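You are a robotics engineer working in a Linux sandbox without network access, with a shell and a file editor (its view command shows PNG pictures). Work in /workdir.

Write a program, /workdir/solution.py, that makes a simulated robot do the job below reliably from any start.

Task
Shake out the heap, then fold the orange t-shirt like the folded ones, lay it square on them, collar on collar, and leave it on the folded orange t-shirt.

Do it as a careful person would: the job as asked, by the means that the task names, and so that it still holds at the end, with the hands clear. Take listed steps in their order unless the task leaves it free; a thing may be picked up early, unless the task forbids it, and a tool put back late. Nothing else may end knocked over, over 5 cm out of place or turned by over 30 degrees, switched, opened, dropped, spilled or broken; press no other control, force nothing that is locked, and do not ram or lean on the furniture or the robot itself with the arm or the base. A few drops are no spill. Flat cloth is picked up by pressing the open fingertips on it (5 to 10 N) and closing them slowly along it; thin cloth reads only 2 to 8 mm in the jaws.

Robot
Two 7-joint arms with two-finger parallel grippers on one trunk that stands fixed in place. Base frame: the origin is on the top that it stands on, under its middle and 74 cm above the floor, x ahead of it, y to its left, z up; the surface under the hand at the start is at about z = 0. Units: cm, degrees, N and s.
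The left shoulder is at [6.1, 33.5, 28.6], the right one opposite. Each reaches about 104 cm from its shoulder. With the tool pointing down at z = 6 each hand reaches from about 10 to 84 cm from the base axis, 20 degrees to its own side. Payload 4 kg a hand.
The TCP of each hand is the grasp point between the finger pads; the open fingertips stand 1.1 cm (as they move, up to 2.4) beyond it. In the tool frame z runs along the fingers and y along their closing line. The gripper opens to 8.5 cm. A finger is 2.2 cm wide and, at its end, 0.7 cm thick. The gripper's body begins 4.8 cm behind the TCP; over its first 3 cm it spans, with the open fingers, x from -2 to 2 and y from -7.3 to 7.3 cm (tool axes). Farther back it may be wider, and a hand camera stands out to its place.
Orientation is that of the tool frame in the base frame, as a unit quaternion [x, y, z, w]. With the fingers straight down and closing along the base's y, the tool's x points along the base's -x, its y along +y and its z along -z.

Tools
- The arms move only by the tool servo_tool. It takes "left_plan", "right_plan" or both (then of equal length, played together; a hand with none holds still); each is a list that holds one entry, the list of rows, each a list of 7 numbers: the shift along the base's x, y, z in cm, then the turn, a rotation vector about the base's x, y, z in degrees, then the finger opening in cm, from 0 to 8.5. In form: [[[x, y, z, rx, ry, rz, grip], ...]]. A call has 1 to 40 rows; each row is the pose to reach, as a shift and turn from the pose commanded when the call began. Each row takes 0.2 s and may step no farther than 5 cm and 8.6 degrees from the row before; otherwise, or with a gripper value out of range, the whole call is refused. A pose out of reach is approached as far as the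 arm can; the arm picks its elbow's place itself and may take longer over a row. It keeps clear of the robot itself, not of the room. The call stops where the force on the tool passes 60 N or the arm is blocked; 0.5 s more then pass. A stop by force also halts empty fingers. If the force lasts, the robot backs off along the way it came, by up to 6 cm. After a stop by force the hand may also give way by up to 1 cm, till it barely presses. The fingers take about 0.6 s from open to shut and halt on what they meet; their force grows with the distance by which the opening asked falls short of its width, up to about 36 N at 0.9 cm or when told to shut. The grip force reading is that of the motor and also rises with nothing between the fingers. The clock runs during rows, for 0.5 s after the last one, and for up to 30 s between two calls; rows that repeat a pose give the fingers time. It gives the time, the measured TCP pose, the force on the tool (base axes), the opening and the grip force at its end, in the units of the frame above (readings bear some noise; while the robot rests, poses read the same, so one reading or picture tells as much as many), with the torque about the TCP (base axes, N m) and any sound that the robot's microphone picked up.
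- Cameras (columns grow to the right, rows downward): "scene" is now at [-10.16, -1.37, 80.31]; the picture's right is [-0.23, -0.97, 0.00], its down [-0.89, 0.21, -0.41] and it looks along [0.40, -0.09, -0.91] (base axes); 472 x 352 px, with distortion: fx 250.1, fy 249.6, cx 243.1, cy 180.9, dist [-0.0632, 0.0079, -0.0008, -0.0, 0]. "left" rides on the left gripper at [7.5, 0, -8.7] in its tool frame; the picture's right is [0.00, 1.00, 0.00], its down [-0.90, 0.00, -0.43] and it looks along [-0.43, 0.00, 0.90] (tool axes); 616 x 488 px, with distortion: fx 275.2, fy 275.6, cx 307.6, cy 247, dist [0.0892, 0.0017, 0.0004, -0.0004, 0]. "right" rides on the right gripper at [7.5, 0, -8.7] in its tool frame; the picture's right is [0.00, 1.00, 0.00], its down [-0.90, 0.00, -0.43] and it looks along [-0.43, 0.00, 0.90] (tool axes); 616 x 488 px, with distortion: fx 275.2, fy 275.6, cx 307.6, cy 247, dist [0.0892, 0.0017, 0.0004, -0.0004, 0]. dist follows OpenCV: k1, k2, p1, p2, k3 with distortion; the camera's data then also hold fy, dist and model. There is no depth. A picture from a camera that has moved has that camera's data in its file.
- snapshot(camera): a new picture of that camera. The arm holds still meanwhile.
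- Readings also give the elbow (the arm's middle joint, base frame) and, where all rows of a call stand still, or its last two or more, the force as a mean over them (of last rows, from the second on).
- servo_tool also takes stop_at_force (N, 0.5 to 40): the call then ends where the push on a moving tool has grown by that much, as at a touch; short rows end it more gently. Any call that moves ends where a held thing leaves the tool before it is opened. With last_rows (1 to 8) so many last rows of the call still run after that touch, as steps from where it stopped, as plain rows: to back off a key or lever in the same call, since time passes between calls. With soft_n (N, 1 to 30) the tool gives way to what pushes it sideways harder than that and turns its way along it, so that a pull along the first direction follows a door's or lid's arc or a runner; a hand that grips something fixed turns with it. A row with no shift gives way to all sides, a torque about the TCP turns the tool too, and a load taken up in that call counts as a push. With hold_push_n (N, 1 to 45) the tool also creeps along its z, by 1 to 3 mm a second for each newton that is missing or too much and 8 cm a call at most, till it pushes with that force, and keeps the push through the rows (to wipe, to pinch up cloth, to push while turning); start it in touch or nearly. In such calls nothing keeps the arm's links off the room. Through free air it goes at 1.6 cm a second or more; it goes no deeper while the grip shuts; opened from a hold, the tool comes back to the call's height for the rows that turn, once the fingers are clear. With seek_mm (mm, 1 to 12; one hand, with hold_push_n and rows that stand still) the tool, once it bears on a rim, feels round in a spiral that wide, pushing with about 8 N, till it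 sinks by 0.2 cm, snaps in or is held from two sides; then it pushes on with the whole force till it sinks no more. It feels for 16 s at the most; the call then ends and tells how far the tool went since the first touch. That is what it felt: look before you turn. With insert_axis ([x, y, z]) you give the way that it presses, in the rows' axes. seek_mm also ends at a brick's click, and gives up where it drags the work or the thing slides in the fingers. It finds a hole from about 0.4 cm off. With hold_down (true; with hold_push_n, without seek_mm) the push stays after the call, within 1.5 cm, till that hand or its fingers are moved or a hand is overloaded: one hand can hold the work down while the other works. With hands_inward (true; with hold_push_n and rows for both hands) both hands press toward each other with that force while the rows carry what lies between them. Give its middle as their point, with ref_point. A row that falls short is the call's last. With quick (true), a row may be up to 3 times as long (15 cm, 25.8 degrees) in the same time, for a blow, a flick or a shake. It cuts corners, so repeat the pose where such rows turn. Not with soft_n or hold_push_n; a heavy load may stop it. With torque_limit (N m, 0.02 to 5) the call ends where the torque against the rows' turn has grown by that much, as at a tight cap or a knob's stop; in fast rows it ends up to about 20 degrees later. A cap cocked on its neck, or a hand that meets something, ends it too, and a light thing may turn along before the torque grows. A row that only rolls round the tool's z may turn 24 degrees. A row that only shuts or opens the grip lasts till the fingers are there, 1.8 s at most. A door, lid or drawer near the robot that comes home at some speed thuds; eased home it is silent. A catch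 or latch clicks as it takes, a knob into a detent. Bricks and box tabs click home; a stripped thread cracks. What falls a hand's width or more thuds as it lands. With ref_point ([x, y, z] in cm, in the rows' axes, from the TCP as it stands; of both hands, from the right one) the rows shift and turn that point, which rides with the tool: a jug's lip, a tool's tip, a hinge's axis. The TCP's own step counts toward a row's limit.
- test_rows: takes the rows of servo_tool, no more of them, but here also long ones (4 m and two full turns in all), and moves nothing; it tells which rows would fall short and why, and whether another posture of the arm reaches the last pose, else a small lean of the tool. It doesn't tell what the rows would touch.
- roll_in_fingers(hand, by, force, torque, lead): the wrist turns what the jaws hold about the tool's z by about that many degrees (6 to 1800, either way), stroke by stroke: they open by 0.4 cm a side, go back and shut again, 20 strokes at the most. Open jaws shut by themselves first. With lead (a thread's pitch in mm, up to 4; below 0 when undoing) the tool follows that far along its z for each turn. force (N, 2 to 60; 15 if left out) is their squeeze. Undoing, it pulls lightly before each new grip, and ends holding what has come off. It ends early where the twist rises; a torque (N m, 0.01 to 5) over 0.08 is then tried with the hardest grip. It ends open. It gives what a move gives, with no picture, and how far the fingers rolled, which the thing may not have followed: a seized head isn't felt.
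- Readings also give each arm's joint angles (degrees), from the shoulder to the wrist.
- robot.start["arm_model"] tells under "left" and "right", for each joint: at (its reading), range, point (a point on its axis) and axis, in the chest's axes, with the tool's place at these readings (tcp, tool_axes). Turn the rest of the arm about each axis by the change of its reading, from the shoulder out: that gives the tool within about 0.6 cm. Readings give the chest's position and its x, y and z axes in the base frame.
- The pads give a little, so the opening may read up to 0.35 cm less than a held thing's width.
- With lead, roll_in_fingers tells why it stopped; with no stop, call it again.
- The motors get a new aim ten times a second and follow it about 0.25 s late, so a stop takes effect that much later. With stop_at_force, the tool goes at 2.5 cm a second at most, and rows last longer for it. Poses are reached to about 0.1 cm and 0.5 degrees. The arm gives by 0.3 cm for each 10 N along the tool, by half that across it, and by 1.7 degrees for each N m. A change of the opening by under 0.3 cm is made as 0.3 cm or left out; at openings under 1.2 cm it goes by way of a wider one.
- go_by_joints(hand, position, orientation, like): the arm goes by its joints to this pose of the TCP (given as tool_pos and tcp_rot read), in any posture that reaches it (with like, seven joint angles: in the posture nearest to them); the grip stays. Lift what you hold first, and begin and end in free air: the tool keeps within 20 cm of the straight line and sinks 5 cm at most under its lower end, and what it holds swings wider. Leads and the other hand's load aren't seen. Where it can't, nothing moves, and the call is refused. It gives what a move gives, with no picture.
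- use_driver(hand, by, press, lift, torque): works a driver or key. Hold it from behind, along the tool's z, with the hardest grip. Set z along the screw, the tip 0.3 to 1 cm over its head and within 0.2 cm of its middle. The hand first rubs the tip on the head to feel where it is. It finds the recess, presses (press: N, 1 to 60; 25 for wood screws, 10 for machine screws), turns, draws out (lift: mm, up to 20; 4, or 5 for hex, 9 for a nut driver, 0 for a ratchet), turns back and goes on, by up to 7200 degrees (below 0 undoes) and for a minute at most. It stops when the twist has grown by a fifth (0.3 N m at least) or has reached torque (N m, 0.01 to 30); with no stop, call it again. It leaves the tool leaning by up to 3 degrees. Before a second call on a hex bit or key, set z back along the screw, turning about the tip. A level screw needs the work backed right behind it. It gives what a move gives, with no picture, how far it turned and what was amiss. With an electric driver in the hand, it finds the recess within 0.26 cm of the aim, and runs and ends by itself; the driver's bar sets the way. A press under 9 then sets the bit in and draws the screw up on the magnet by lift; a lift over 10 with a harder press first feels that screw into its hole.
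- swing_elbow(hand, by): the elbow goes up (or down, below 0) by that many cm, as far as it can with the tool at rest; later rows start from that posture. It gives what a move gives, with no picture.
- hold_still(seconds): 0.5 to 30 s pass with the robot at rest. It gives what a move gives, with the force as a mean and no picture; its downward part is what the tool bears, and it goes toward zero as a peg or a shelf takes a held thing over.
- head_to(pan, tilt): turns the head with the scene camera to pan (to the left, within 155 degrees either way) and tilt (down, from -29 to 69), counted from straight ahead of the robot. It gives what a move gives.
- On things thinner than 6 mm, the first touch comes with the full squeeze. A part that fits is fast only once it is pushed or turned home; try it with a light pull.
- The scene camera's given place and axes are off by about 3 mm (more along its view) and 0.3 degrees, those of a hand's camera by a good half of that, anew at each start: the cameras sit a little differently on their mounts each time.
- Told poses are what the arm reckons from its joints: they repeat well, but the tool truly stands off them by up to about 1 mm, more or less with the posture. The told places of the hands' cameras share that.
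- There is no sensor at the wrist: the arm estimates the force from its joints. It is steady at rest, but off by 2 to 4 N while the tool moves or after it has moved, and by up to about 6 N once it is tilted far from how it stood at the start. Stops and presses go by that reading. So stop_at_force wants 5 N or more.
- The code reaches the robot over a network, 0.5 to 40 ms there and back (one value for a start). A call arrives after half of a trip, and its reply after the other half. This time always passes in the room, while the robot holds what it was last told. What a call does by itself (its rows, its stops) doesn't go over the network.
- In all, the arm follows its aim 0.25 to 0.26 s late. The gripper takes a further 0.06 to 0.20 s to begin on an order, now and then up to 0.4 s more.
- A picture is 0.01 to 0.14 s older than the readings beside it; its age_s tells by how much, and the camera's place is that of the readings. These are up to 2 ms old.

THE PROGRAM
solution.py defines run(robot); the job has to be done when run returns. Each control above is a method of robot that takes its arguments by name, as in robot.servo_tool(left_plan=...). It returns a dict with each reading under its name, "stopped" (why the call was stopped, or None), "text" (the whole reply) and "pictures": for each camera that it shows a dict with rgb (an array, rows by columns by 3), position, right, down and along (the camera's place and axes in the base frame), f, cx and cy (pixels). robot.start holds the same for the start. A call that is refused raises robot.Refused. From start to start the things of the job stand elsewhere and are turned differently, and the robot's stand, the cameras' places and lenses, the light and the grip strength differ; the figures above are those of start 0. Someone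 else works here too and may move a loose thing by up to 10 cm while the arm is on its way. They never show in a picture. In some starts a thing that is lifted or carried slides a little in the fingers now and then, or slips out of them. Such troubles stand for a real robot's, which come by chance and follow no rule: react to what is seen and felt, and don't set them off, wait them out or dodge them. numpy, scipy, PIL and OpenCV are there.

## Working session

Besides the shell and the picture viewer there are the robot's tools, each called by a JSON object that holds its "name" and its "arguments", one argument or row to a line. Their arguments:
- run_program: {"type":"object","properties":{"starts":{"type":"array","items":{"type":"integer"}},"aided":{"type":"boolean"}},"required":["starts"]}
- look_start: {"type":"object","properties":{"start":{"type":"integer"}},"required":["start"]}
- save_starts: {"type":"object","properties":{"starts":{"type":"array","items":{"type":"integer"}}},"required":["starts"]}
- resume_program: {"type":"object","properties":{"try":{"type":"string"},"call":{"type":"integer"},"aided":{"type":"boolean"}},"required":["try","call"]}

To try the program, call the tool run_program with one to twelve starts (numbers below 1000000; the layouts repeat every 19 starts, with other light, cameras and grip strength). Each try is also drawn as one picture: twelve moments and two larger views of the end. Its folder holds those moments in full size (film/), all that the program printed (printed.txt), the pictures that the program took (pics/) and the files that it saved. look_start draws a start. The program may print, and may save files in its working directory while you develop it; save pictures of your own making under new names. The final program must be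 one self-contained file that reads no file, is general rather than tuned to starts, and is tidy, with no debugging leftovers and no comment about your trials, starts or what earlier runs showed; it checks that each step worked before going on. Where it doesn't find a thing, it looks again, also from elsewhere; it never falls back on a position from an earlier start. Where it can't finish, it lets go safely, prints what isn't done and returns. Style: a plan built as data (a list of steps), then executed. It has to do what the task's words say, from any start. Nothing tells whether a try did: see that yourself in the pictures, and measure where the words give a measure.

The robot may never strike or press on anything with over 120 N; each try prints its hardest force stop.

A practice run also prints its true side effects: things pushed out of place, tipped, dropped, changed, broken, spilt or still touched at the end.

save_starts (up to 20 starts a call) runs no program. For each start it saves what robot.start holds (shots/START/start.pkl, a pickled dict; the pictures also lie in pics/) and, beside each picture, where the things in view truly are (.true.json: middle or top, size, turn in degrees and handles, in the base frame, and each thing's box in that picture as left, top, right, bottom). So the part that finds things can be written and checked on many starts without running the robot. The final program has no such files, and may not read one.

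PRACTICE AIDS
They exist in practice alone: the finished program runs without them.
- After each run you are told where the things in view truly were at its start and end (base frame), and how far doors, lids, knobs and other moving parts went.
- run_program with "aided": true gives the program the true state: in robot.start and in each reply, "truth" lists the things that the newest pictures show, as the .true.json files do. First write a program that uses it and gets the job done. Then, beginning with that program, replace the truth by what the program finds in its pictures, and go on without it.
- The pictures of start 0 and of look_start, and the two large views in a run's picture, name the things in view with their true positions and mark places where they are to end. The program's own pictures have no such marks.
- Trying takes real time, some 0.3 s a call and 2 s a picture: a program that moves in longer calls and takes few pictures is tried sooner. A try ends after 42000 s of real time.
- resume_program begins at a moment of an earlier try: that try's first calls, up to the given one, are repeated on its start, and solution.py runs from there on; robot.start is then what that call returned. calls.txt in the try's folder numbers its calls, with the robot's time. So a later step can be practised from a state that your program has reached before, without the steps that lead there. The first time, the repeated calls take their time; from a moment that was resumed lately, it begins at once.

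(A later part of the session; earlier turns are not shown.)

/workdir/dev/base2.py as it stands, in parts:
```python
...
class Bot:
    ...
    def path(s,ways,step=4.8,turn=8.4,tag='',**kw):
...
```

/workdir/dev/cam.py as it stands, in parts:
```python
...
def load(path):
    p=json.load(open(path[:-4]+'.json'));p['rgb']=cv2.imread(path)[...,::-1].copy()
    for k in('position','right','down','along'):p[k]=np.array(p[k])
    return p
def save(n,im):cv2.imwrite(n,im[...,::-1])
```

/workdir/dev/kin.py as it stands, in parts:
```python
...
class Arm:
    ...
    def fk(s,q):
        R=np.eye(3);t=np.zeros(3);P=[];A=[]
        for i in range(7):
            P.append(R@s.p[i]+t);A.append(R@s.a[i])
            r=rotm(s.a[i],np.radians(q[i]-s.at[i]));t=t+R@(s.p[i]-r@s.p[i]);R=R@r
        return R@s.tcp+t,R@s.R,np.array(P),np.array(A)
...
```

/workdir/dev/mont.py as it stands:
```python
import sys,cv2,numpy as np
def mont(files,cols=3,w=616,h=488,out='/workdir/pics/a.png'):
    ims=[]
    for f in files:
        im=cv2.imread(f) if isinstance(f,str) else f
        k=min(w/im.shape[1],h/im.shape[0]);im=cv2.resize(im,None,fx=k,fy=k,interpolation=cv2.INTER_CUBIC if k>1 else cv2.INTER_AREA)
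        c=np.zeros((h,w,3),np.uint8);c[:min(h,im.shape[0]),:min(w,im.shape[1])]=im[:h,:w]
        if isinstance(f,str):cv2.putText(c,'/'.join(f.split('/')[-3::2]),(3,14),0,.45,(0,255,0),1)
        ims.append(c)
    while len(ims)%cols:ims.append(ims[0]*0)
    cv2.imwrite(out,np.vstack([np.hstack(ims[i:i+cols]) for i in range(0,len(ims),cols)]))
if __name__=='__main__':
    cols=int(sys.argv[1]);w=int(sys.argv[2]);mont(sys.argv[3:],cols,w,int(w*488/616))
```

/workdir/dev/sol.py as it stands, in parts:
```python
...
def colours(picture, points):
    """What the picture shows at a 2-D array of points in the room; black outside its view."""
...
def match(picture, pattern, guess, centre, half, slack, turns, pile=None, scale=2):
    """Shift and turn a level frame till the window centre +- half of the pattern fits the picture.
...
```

View /workdir/runs/009_start8/film.png

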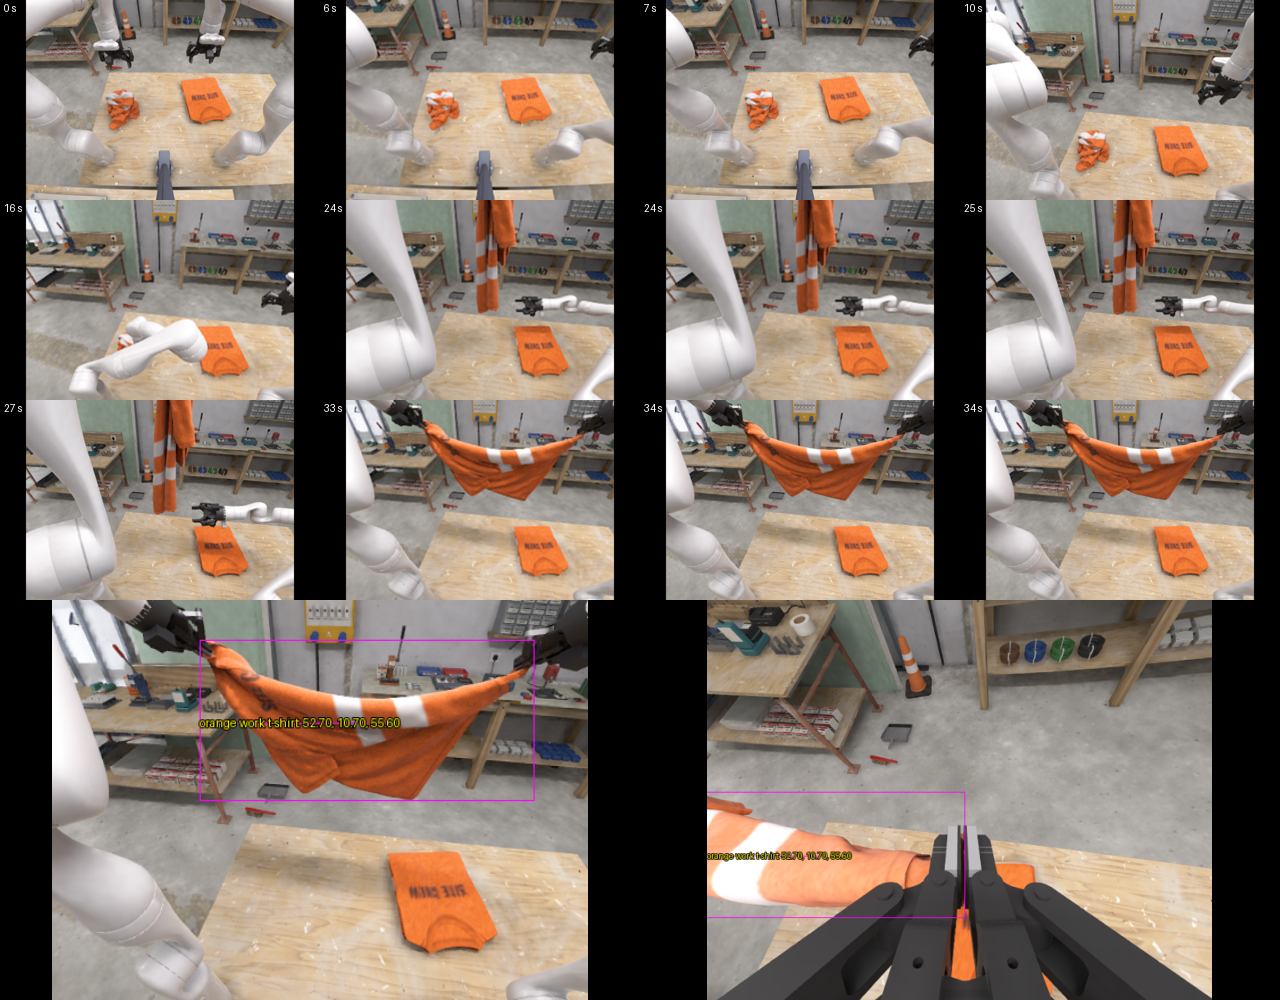

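```bash
cd /workdir; cat dev/kin.py; python3 - <<'E'
import pickle,numpy as np
s=pickle.load(open('shots/8/start.pkl','rb'))
for h in('left','right'):
    m=s['arm_model'][h]
    print(h,{k:v for k,v in m.items() if k!='joints'})
    for j in m['joints']: print('  ',j)
for i in range(19):
    s=pickle.load(open(f'shots/{i}/start.pkl','rb'))
    print(i,s['left_joint angles'],s['left_elbow'],s['right_joint angles'],s['right_elbow'])
E
```

```text
import numpy as np,pickle
from scipy.spatial.transform import Rotation as Rot
def rotm(a,t):
    x,y,z=a;c,s=np.cos(t),np.sin(t);C=1-c
    return np.array([[c+x*x*C,x*y*C-z*s,x*z*C+y*s],[y*x*C+z*s,c+y*y*C,y*z*C-x*s],[z*x*C-y*s,z*y*C+x*s,c+z*z*C]])
class Arm:
    def __init__(s,m,chest=(0,0,28.59)):
        s.at=np.array(m['at']);s.rng=np.array(m['range']);s.p=np.array(m['point'])+chest;s.a=np.array(m['axis']);s.a/=np.linalg.norm(s.a,axis=1)[:,None]
        s.tcp=np.array(m['tcp'])+chest;s.R=Rot.from_matrix(np.array(m['tool_axes']).T).as_matrix()
    def fk(s,q):
        R=np.eye(3);t=np.zeros(3);P=[];A=[]
        for i in range(7):
            P.append(R@s.p[i]+t);A.append(R@s.a[i])
            r=rotm(s.a[i],np.radians(q[i]-s.at[i]));t=t+R@(s.p[i]-r@s.p[i]);R=R@r
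        return R@s.tcp+t,R@s.R,np.array(P),np.array(A)
if __name__=='__main__':
    d=pickle.load(open('/workdir/shots/3/start.pkl','rb'))
    np.set_printoptions(precision=2,suppress=True)
    for h in('left','right'):
        a=Arm(d['arm_model'][h]);p,R,P,A=a.fk(np.zeros(7));print(p,R,P,A,sep='\n')
    print(a.fk([-73.4, 8.6, -47.0, 145.1, -80.4, 73.0, 149.4])[0])
left {'at': [4.18, 7.94, -16.27, 89.21, 2.22, 83.14, 159.44], 'range': [[-175.0, 175.0], [-126.0, 126.0], [-175.0, 175.0], [2.0, 145.0], [-175.0, 175.0], [-117.0, 117.0], [-175.0, 175.0]], 'point': [[6.0, 33.0, -12.83], [6.04, 33.54, 0.0], [8.99, 33.96, 20.84], [11.66, 33.15, 41.7], [30.82, 25.28, 39.24], [40.66, 21.57, 37.98], [40.66, 21.55, 21.24]], 'axis': [[0.0, 0.0, -1.0], [0.073, 0.9973, 0.0], [0.1378, -0.0101, 0.9904], [0.3468, 0.9371, -0.0387], [0.9296, -0.3489, -0.1191], [0.3514, 0.9362, -0.0003], [0.0003, -0.0004, -1.0]], 'slides': [False, False, False, False, False, False, False], 'tcp': [40.66, 21.54, 7.03], 'tool_axes': [[-1.0, 0.0002, -0.0003], [0.0002, 1.0, -0.0004], [0.0003, -0.0004, -1.0]]}Traceback (most recent call last):
  File "<stdin>", line 6, in <module>
KeyError: 'joints'
```

```bash
cd /workdir; python3 dev/mont.py 3 520 runs/009_start8/pics/020_left.png runs/009_start8/pics/034_right.png runs/009_start8/pics/041_scene.png runs/009_start4/pics/020_left.png runs/009_start4/pics/034_right.png runs/009_start4/pics/035_scene.png
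```

```text
(no output)
```

View /workdir/pics/a.png

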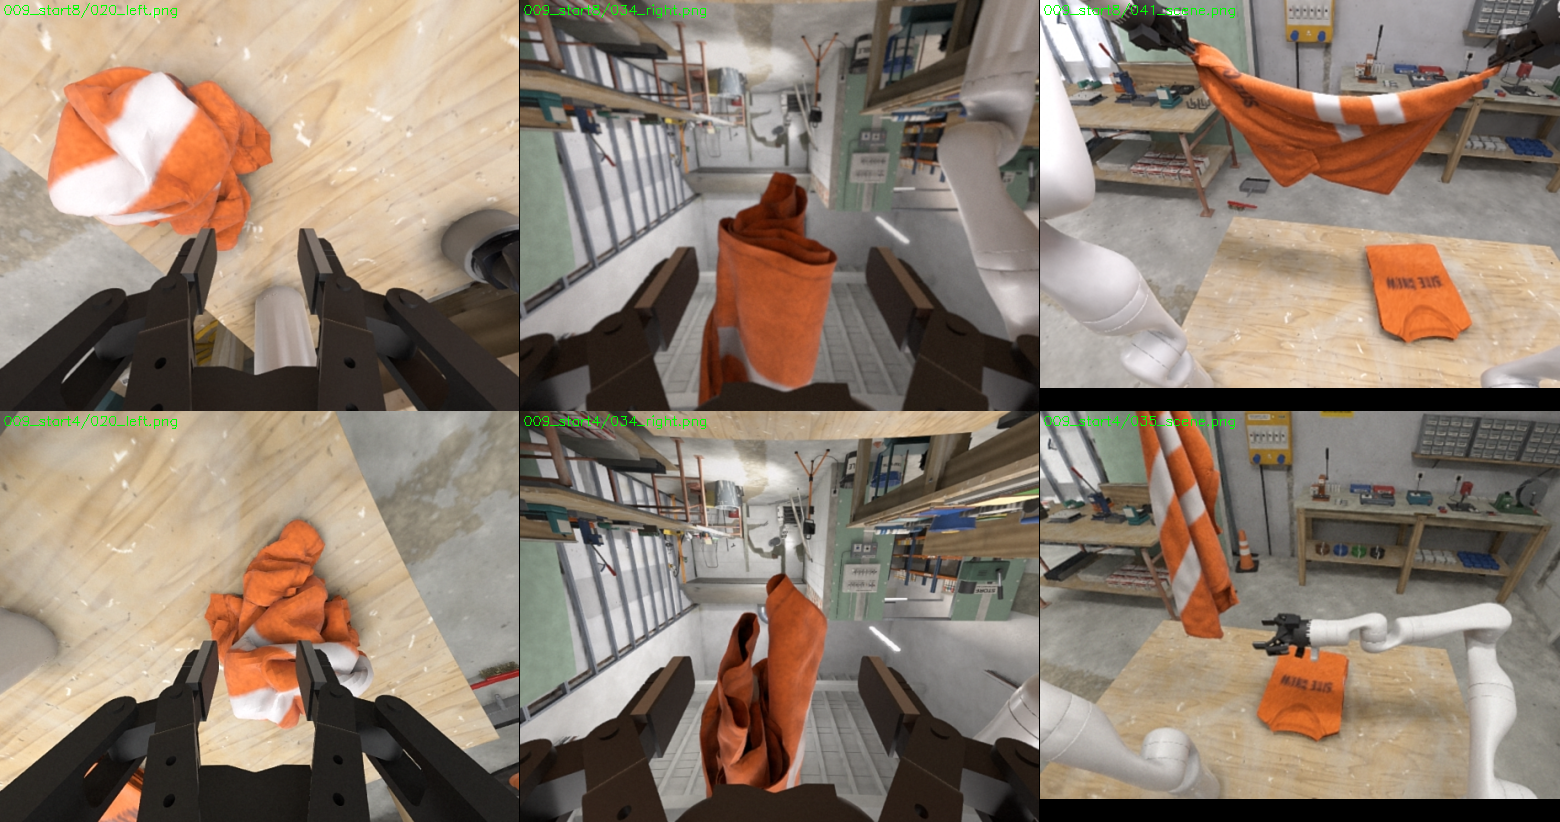

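```bash
cd /workdir; cat > dev/elb.py <<'E'
import pickle,numpy as np,re,sys,json
sys.path.insert(0,'/workdir/dev')
from kin import Arm
np.set_printoptions(precision=0,suppress=True)
s=pickle.load(open('/workdir/shots/8/start.pkl','rb'))
A={h[0]:Arm(s['arm_model'][h]) for h in('left','right')}
def swivel(h,q):
    p,R,P,_=A[h].fk(np.array(q,float));S,E,W=P[1],P[3],P[5]
    n=(W-S)/np.linalg.norm(W-S);e=E-S-n*((E-S)@n);u=np.array([0,0,1.])-n*n[2];u/=np.linalg.norm(u)
    return E,W,np.degrees(np.arctan2(e@np.cross(u,n),e@u))  # + = toward the left
if __name__=='__main__':
  if sys.argv[1]=='s':
    for i in range(19):
        s=pickle.load(open(f'/workdir/shots/{i}/start.pkl','rb'))
        print(i,*[f"{np.array(s[h+'_tool_pos'])} q{np.array(s[h+'_joint angles'])} sw {swivel(h[0],s[h+'_joint angles'])[2]:.0f} |" for h in('left','right')])
  else:
   for f in sys.argv[1:]:
    print(f)
    for h in 'lr':
      last=None
      for l in open(f):
        m=re.match(r'\s+'+h+r'\w* (\[.*?\]) F.* q(\[.*\])',l)
        if m:
            q=json.loads(m[2])
            if last is not None and np.abs(np.array(q)-last).max()<3: continue
            last=np.array(q);E,W,sw=swivel(h,q);print(h,np.array(json.loads(m[1])),'q',np.array(q),'E',E,'W',W,'sw %.0f'%sw)
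E
python3 dev/elb.py s; python3 dev/elb.py runs/009_start8/printed.txt runs/009_start4/printed.txt runs/006_start3/printed.txt runs/007_start3/printed.txt runs/005_start3/printed.txt
```

```text
0 [44. 12. 32.] q[  6.  20. -32.  82.  11.  80. 142.] sw 14 | [ 51. -35.  29.] q[  39.   32.   71.   85.  -30.   84. -148.] sw 39 |
1 [48. 58. 27.] q[ -14.   27.   27.   81.  -12.   75. -138.] sw -14 | [37.  7. 33.] q[ 53.  27.   1.  67.  -0.  86. 128.] sw -0 |
2 [47. 58. 27.] q[ -14.   27.   28.   80.  -13.   76. -137.] sw -14 | [37.  6. 28.] q[ 52.  27.   2.  76.  -1.  77. 130.] sw 0 |
3 [41. 20. 28.] q[-14.  16. -43.  99.  11.  70. 149.] sw 13 | [ 44. -12.  29.] q[  4.  23. -35.  86.  13.  76. 139.] sw -16 |
4 [41. 61. 30.] q[ -28.   20.   15.   85.   -5.   76. -137.] sw -6 | [37.  6. 29.] q[ 53.  27.   2.  74.  -1.  78. 129.] sw 0 |
5 [37.  8. 35.] q[ 24.  12. -18.  85.   4.  83. 137.] sw 6 | [ 38. -26.  37.] q[124. -30.  74.  94.  29.  94. 131.] sw -48 |
6 [37. 27. 32.] q[-55.  29. -98. 100.  28.  84. 134.] sw 42 | [ 36. -10.  36.] q[ 25.  10. -15.  86.   3.  85. 140.] sw -4 |
7 [43. 55. 32.] q[ -10.   18.   30.   84.   -9.   80. -140.] sw -11 | [38.  2. 34.] q[ 48.  22.   1.  73.  -0.  86. 133.] sw -0 |
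8 [41. 22. 36.] q[  4.   8. -16.  89.   2.  83. 159.] sw 3 | [ 43. -17.  37.] q[ -9.  17. -45.  80.  12.  88. 145.] sw -17 |
9 [41. 63. 27.] q[ -30.   23.   16.   85.   -6.   74. -134.] sw -7 | [38.  2. 32.] q[ 49.  23.   1.  75.  -0.  82. 132.] sw 0 |
10 [42. 54. 33.] q[  -6.   16.   33.   86.   -9.   80. -140.] sw -11 | [37.  5. 27.] q[ 50.  26.   1.  79.  -0.  75. 130.] sw -0 |
11 [45. 31. 28.] q[-48.  36. -84.  96.  37.  81. 139.] sw 47 | [ 44. -15.  35.] q[  3.  17. -32.  80.   9.  85. 145.] sw -13 |
12 [43. 16. 31.] q[ -2.  18. -36.  89.  10.  77. 145.] sw 13 | [ 43. -16.  33.] q[ -8.  18. -44.  86.  13.  81. 143.] sw -17 |
13 [45. 60. 31.] q[ -16.   25.   30.   78.  -12.   81. -134.] sw -14 | [38.  2. 34.] q[ 48.  22.   0.  74.  -0.  84. 132.] sw -0 |
14 [43. 16. 34.] q[ -4.  18. -40.  83.  11.  83. 144.] sw 15 | [ 40. -22.  37.] q[-38.  19. -76.  88.  18.  88. 142.] sw -26 |
15 [50. 22. 30.] q[-26.  36. -70.  82.  33.  85. 136.] sw 42 | [ 53. -24.  27.] q[-24.  39. -66.  80.  35.  83. 140.] sw -42 |
16 [40. 44. 29.] q[  30.   12.   59.  102.  -10.   72. -149.] sw -14 | [37.  4. 36.] q[ 52.  24.   5.  67.  -2.  89. 132.] sw 2 |
17 [43. 16. 36.] q[ -9.  18. -47.  80.  13.  87. 143.] sw 18 | [ 43. -17.  31.] q[ -9.  19. -45.  89.  14.  78. 142.] sw -17 |
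18 [46. 30. 27.] q[-42.  32. -74.  95.  31.  78. 143.] sw 38 | [36. -9. 37.] q[ 25.  11. -16.  83.   3.  86. 139.] sw -4 |
runs/009_start8/printed.txt
l [41. 22. 36.] q [ 81  19  87  91 -19  88  26] E [ 9. 19. 68.] W [41. 22. 67.] sw -30
l [35. 49. 45.] q [ 82  12 131  87 -12  91  19] E [ 9. 24. 70.] W [30. 47. 75.] sw -22
l [28. 26. 38.] q [114  35 150 110 -25  95  53] E [-2. 10. 63.] W [23. 28. 69.] sw -58
l [31. 19. 24.] q [ 98  41 113 120 -38  82  65] E [ 3.  5. 60.] W [31. 19. 55.] sw -59
l [31. 19.  2.] q [ 77  58  77 138 -76  58  90] E [15. -2. 50.] W [31. 19. 33.] sw -57
l [42.  8. 95.] q [115  26 154  46 -65  69  14] E [-0. 15. 66.] W [13. 19. 95.] sw -108
l [50. 35. 72.] q [107   4 141  51 -39  92   8] E [ 7. 29. 71.] W [27. 41. 92.] sw -12
r [ 43. -17.  37.] q [ 71  18  67  83 -17  90  30] E [ 11. -20.  68.] W [ 43. -17.  68.] sw 24
r [ 35. -49.  45.] q [ 57 -19  60  87  21  93 -24] E [ -0. -45.  69.] W [ 30. -47.  75.] sw -33
r [ 38. -28.  48.] q [ 72 -11  50  81  11  96 -11] E [  4. -40.  70.] W [ 33. -29.  79.] sw -17
r [ 42. -42.  42.] q [ 60 -21  54  98  19  73 -24] E [ -1. -46.  68.] W [ 30. -42.  71.] sw -33
r [ 59. -11.  25.] q [137 -71 117  89 -30  53 -65] E [ 36. -59.  43.] W [ 59. -42.  30.] sw -58
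r [44. -8. 32.] q [126 -62 104 119 -41  36 -59] E [ 29. -62.  49.] W [ 44. -38.  36.] sw -61
r [44. 10. 31.] q [150 -72  96 116 -51   7 -52] E [ 41. -52.  42.] W [ 44. -21.  36.] sw -73
r [ 50. -27.  72.] q [ 91 -16  54  54  26  84 -18] E [  7. -44.  69.] W [ 27. -34.  91.] sw -43
runs/009_start4/printed.txt
l [41. 61. 30.] q [-76  32 -62  83  28  82 -30] E [10. 54. 65.] W [41. 61. 60.] sw 35
l [35. 49. 45.] q [-127   12 -112   84   13   90  -12] E [-0. 39. 70.] W [30. 47. 76.] sw 19
l [24. 59. 38.] q [-145   22 -116   99   24   82  -27] E [-7. 41. 68.] W [21. 55. 69.] sw 34
l [18. 69. 24.] q [-103   18  -41  103   13   64  -86] E [ 2. 45. 69.] W [18. 69. 55.] sw 14
l [19. 69.  3.] q [ -88   39  -24  120   36   27 -106] E [ 6. 59. 61.] W [18. 68. 34.] sw 16
l [42. 36. 95.] q [-108   24 -148   44   30   64   -4] E [-1. 48. 67.] W [12. 44. 95.] sw 101
r [37.  6. 29.] q [ 73  30  37  75 -18  81  14] E [ 13. -13.  65.] W [37.  6. 60.] sw 20
r [ 35. -49.  45.] q [ 62 -22  60  87  24  95 -27] E [ -0. -47.  68.] W [ 30. -47.  75.] sw -39
r [38.  5. 48.] q [ 72  22  42  52 -17 101  12] E [ 12. -18.  67.] W [35.  1. 78.] sw 22
r [ 42. -42.  42.] q [ 62 -22  54  98  21  73 -26] E [ -0. -47.  68.] W [ 30. -42.  71.] sw -35
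r [59. 18. 25.] q [168 -77 109  82 -32  26 -68] E [ 46. -40.  39.] W [ 59. -12.  30.] sw -67
r [40. 21. 32.] q [169 -79  88 113 -37 -13 -66] E [ 47. -40.  37.] W [40. -9. 37.] sw -84
r [40. 26. 31.] q [175 -79  91 108 -27 -14 -74] E [ 47. -35.  37.] W [40. -5. 36.] sw -82
runs/006_start3/printed.txt
l [50. 15. 85.] q [-54. -24. -34.  74. -60.  44.  34.] E [-5. 19. 67.] W [20. 24. 85.] sw -54
l [48. 40. 55.] q [-39.   8.   7.  76. -54.  99.  85.] E [10. 37. 70.] W [32. 59. 74.] sw -1
l [28. 42. 10.] q [-37.  30.   4. 123. -18.  55. 148.] E [22. 46. 65.] W [33. 56. 37.] sw -1
r [42.  5. 23.] q [ -13.   42.  -40.  125. -103.   40.  170.] E [ 33. -40.  60.] W [ 39. -24.  33.] sw -27
r [43. 17. 19.] q [  14.   47.  -25.  116. -121.   44.  175.] E [ 36. -26.  57.] W [ 40. -12.  29.] sw -19
r [ 48. -27.  55.] q [-22.  -3.   3.  87. -50.  83.  73.] E [  4. -33.  71.] W [ 32. -45.  74.] sw -0
r [ 28. -25.  10.] q [-14.  24.  -3. 136. -36.  41. 134.] E [ 23. -38.  67.] W [ 33. -38.  37.] sw -2
runs/007_start3/printed.txt
l [22. 36.  4.] q [-15.  34.   4. 137. -10.  33. 120.] E [29. 40. 63.] W [33. 42. 32.] sw -1
l [30. 40. 25.] q [-11.  -4.   5. 122.   0.  62. 106.] E [ 3. 33. 71.] W [30. 40. 56.] sw 0
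l [28. 31.  8.] q [  7.  27.   4. 128.  -4.  44.   0.] E [25. 31. 66.] W [38. 31. 38.] sw -1
l [26. 31.  3.] q [  6.  35.   3. 134.  -5.  31.   2.] E [30. 31. 63.] W [36. 31. 32.] sw -1
l [26. 31. 11.] q [  8.  21.   4. 131.  -3.  47.  -0.] E [21. 32. 68.] W [36. 31. 40.] sw -1
l [52. 36. 70.] q [-11.   4.  11.  44. -27.  93. 106.] E [ 9. 34. 71.] W [31. 42. 92.] sw -2
r [ 24. -28.   8.] q [-14.  28.  -2. 136. -24.  41. 127.] E [ 25. -38.  66.] W [ 34. -39.  35.] sw -2
r [45.  0. 25.] q [ 63.  33.  40.  78. -21.  76.  22.] E [ 17. -12.  64.] W [45.  0. 56.] sw 23
r [56. 18.  9.] q [ 48.  70.  12.  25. -11.  86. 114.] E [33. -4. 43.] W [56. 18. 40.] sw 8
r [56. 18.  3.] q [ 48.  73.  11.  30. -11.  78. 114.] E [33. -3. 41.] W [55. 18. 34.] sw 8
r [56. 18. 10.] q [ 48.  70.  13.  24. -12.  87. 114.] E [33. -4. 43.] W [56. 18. 41.] sw 10
r [ 52. -10.  70.] q [48.  6. 24. 44. -2. 83. 72.] E [ 10. -30.  70.] W [ 31. -19.  91.] sw 6
runs/005_start3/printed.txt
l [50. 15. 85.] q [-54. -24. -35.  74. -60.  44.  33.] E [-5. 19. 67.] W [20. 24. 85.] sw -55
l [48. 40. 55.] q [-40.  -1.   6.  88. -55.  85.  60.] E [ 5. 33. 71.] W [27. 55. 73.] sw 0
l [28. 42. 12.] q [-25.  20.   4. 126.  -8.  49.  34.] E [19. 40. 68.] W [34. 48. 42.] sw -1
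r [ 36. -16.  36.] q [-73.   9. -47. 145. -80.  73. 149.] E [  7. -39.  70.] W [ 22. -42.  43.] sw -8
r [ 36. -15.  36.] q [-83.  12. -60. 145. -81.  68. 149.] E [  6. -41.  70.] W [ 22. -42.  43.] sw -12
r [ 48. -19.  55.] q [-140.   16. -147.   97.  -23.   50.   17.] E [ -4. -39.  69.] W [ 27. -34.  73.] sw -15
r [ 28. -17.  12.] q [-138.  -21. -145.  130.  -34.   48.   17.] E [ 16. -21.  68.] W [ 34. -23.  42.] sw 14
```

```bash
cd /workdir; cat > dev/ikfit.py <<'E'
import numpy as np,sys,pickle
sys.path.insert(0,'/workdir/dev')
from elb import A,swivel
from scipy.spatial.transform import Rotation as Rot
def jac(a,q):
    p,R,P,Ax=a.fk(q);return p,R,np.vstack([np.cross(Ax,p-P).T/100,Ax.T])
def follow(h,q0,q1,W,k=0,n=30,mid=None):
    a=A[h];q=np.array(q0,float);p0,R0=a.fk(q)[:2];p1,R1=a.fk(np.array(q1,float))[:2]
    rv=Rot.from_matrix(R1@R0.T).as_rotvec()
    for i in range(1,n+1):
        pt=p0+(p1-p0)*i/n;Rt=Rot.from_rotvec(rv*i/n).as_matrix()@R0
        for _ in range(2):
            p,R,J=jac(a,q);e=np.r_[(pt-p)/100,Rot.from_matrix(Rt@R.T).as_rotvec()]
            Jp=W[:,None]*J.T@np.linalg.inv(J*W@J.T+1e-5*np.eye(6))
            q=q+np.degrees(Jp@e)
    return q
D=[('l',[4,8,-16,89,2,83,159],[81,19,87,91,-19,88,26]),('l',[81,19,87,91,-19,88,26],[82,12,131,87,-12,91,19]),('l',[82,12,131,87,-12,91,19],[114,35,150,110,-25,95,53]),
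('l',[114,35,150,110,-25,95,53],[98,41,113,120,-38,82,65]),('l',[98,41,113,120,-38,82,65],[77,58,77,138,-76,58,90]),('l',[115,26,154,46,-65,69,14],[107,4,141,51,-39,92,8]),
('r',[-9,17,-45,80,12,88,145],[71,18,67,83,-17,90,30]),('r',[71,18,67,83,-17,90,30],[57,-19,60,87,21,93,-24]),('r',[57,-19,60,87,21,93,-24],[72,-11,50,81,11,96,-11]),
('r',[137,-71,117,89,-30,53,-65],[126,-62,104,119,-41,36,-59]),('r',[126,-62,104,119,-41,36,-59],[150,-72,96,116,-51,7,-52]),('r',[150,-72,96,116,-51,7,-52],[91,-16,54,54,26,84,-18]),
('l',[-28,20,15,85,-5,76,-137],[-76,32,-62,83,28,82,-30]),('l',[-76,32,-62,83,28,82,-30],[-127,12,-112,84,13,90,-12]),('r',[53,27,2,74,-1,78,129],[73,30,37,75,-18,81,14]),('r',[73,30,37,75,-18,81,14],[62,-22,60,87,24,95,-27]),
('r',[62,-22,60,87,24,95,-27],[72,22,42,52,-17,101,12]),('l',[-54,-24,-34,74,-60,44,34],[-39,8,7,76,-54,99,85]),('r',[14,47,-25,116,-121,44,175],[-22,-3,3,87,-50,83,73])]
if __name__=='__main__':
  for W in([1]*7,):
    for h,a,b in D: print(h,np.array(a),np.array(b),follow(h,a,b,np.array(W,float))-b)
E
python3 dev/ikfit.py
```

```text
l [  4   8 -16  89   2  83 159] [ 81  19  87  91 -19  88  26] [-65. -12. -89.  -2.  19.  -4. -24.]
l [ 81  19  87  91 -19  88  26] [ 82  12 131  87 -12  91  19] [ 4. -1.  2. -0.  1. -0. -2.]
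l [ 82  12 131  87 -12  91  19] [114  35 150 110 -25  95  53] [-2.  1. -0.  0. -1.  1.  2.]
l [114  35 150 110 -25  95  53] [ 98  41 113 120 -38  82  65] [ 4. -8. -4.  0.  5. -7. -8.]
l [ 98  41 113 120 -38  82  65] [ 77  58  77 138 -76  58  90] [ 0.  1.  1.  0. -0.  1.  0.]
l [115  26 154  46 -65  69  14] [107   4 141  51 -39  92   8] [ 2. -0.  2. -0.  1. -0. -0.]
r [ -9  17 -45  80  12  88 145] [ 71  18  67  83 -17  90  30] [-63.  -5. -87.  -2.  21.  -3. -23.]
r [ 71  18  67  83 -17  90  30] [ 57 -19  60  87  21  93 -24] [ 4. -2.  0.  0.  2.  1. -3.]
r [ 57 -19  60  87  21  93 -24] [ 72 -11  50  81  11  96 -11] [ 0. -0.  0.  0.  0.  0. -0.]
r [137 -71 117  89 -30  53 -65] [126 -62 104 119 -41  36 -59] [-0. -0. -0.  0.  1. -0. -1.]
r [126 -62 104 119 -41  36 -59] [150 -72  96 116 -51   7 -52] [-0. -0. -0. -0.  0. -0. -0.]
r [150 -72  96 116 -51   7 -52] [ 91 -16  54  54  26  84 -18] [-10.   3.  -0.   0.  -9.  -2.   5.]
l [ -28   20   15   85   -5   76 -137] [-76  32 -62  83  28  82 -30] [ 29. -11.  51.   1. -24.  -6.  22.]
l [-76  32 -62  83  28  82 -30] [-127   12 -112   84   13   90  -12] [-2. -1. -1.  0. -1. -0.  1.]
r [ 53  27   2  74  -1  78 129] [ 73  30  37  75 -18  81  14] [-4. -1. -6. -0.  3. -1. -3.]
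r [ 73  30  37  75 -18  81  14] [ 62 -22  60  87  24  95 -27] [-0.  0.  0.  0. -0. -0.  0.]
r [ 62 -22  60  87  24  95 -27] [ 72  22  42  52 -17 101  12] [ 0.  0.  1.  0. -0.  0.  0.]
l [-54 -24 -34  74 -60  44  34] [-39   8   7  76 -54  99  85] [-5.  0. -6. -0.  1. -1. -1.]
r [  14   47  -25  116 -121   44  175] [-22  -3   3  87 -50  83  73] [-11.   0. -10.  -0.  -1.   1.   0.]
```

```bash
cd /workdir; cat dev/cam.py; cat > /tmp/v.py <<'E'
import sys;sys.path.insert(0,'/workdir/dev')
import numpy as np,cv2,cam,sol
def view(f,c,marks):
    p=cam.load(f)
    xs=np.arange(18,-18,-1/14)
    pts=np.array([c[0],c[1],0.8])+xs[:,None,None]*sol.AHEAD+xs[None,:,None]*sol.LEFT
    im=sol.colours(p,pts).astype(np.uint8).copy()
    for n,m in marks.items():
        q=(int((c[1]+18-m[1])*14),int((c[0]+18-m[0])*14));cv2.circle(im,q,4,(0,0,255),-1);cv2.putText(im,n,q,0,.5,(0,0,255),1)
    return im
m8=dict(HR=(34.5,37.5),HL=(39.3,27.8),SL=(23,33.7),SR=(41.7,36.4),N=(36.4,17),P=(31.2,19.1))
m4=dict(HR=(30.5,75.7),HL=(30.6,64.9),SL=(18.5,77.4),SR=(36.5,71.6),N=(23.2,56.5),P=(18.4,68.3))
cam.save('pics/a.png',np.hstack([view('runs/009_start8/pics/017_left.png',(35,28),m8),view('runs/009_start8/pics/020_left.png',(35,28),m8),view('runs/009_start4/pics/017_left.png',(27,67),m4)]))
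E
python3 /tmp/v.py
```

```text
import numpy as np,cv2,json
def project(p,P):
    P=np.asarray(P,float);d=P-np.asarray(p['position'])
    z=d@np.asarray(p['along']);x=d@np.asarray(p['right'])/z;y=d@np.asarray(p['down'])/z
    k1,k2,p1,p2,k3=p['dist'];r=x*x+y*y;g=1+k1*r+k2*r*r+k3*r**3
    u=x*g+2*p1*x*y+p2*(r+2*x*x);v=y*g+p1*(r+2*y*y)+2*p2*x*y
    uv=np.stack([u*p['f']+p['cx'],v*p['fy']+p['cy']],-1)
    uv[(z<1)|(r>3)]=-1e4
    return uv
def top(p,x0=-30,x1=80,y0=-90,y1=120,s=4,z=0):
    X,Y=np.meshgrid(np.arange(x1,x0,-1/s),np.arange(y1,y0,-1/s),indexing='ij')
    uv=project(p,np.stack([X,Y,X*0+z],-1)).astype(np.float32)
    return cv2.remap(p['rgb'],uv[...,0],uv[...,1],cv2.INTER_CUBIC)
def grid(im,x1,y1,s,step=10):
    im=im.copy()
    H,W=im.shape[:2]
    for x in range(-200,200,step):
        r=int((x1-x)*s)
        if 0<=r<H:
            im[r,::4]=(0,0,255);cv2.putText(im,str(x),(0,r),0,.35,(0,255,255),1)
    for y in range(-200,200,step):
        c=int((y1-y)*s)
        if 0<=c<W:
            im[::4,c]=(0,0,255);cv2.putText(im,str(y),(c,10),0,.35,(0,255,255),1)
    return im
def load(path):
    p=json.load(open(path[:-4]+'.json'));p['rgb']=cv2.imread(path)[...,::-1].copy()
    for k in('position','right','down','along'):p[k]=np.array(p[k])
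    return p
def save(n,im):cv2.imwrite(n,im[...,::-1])
```

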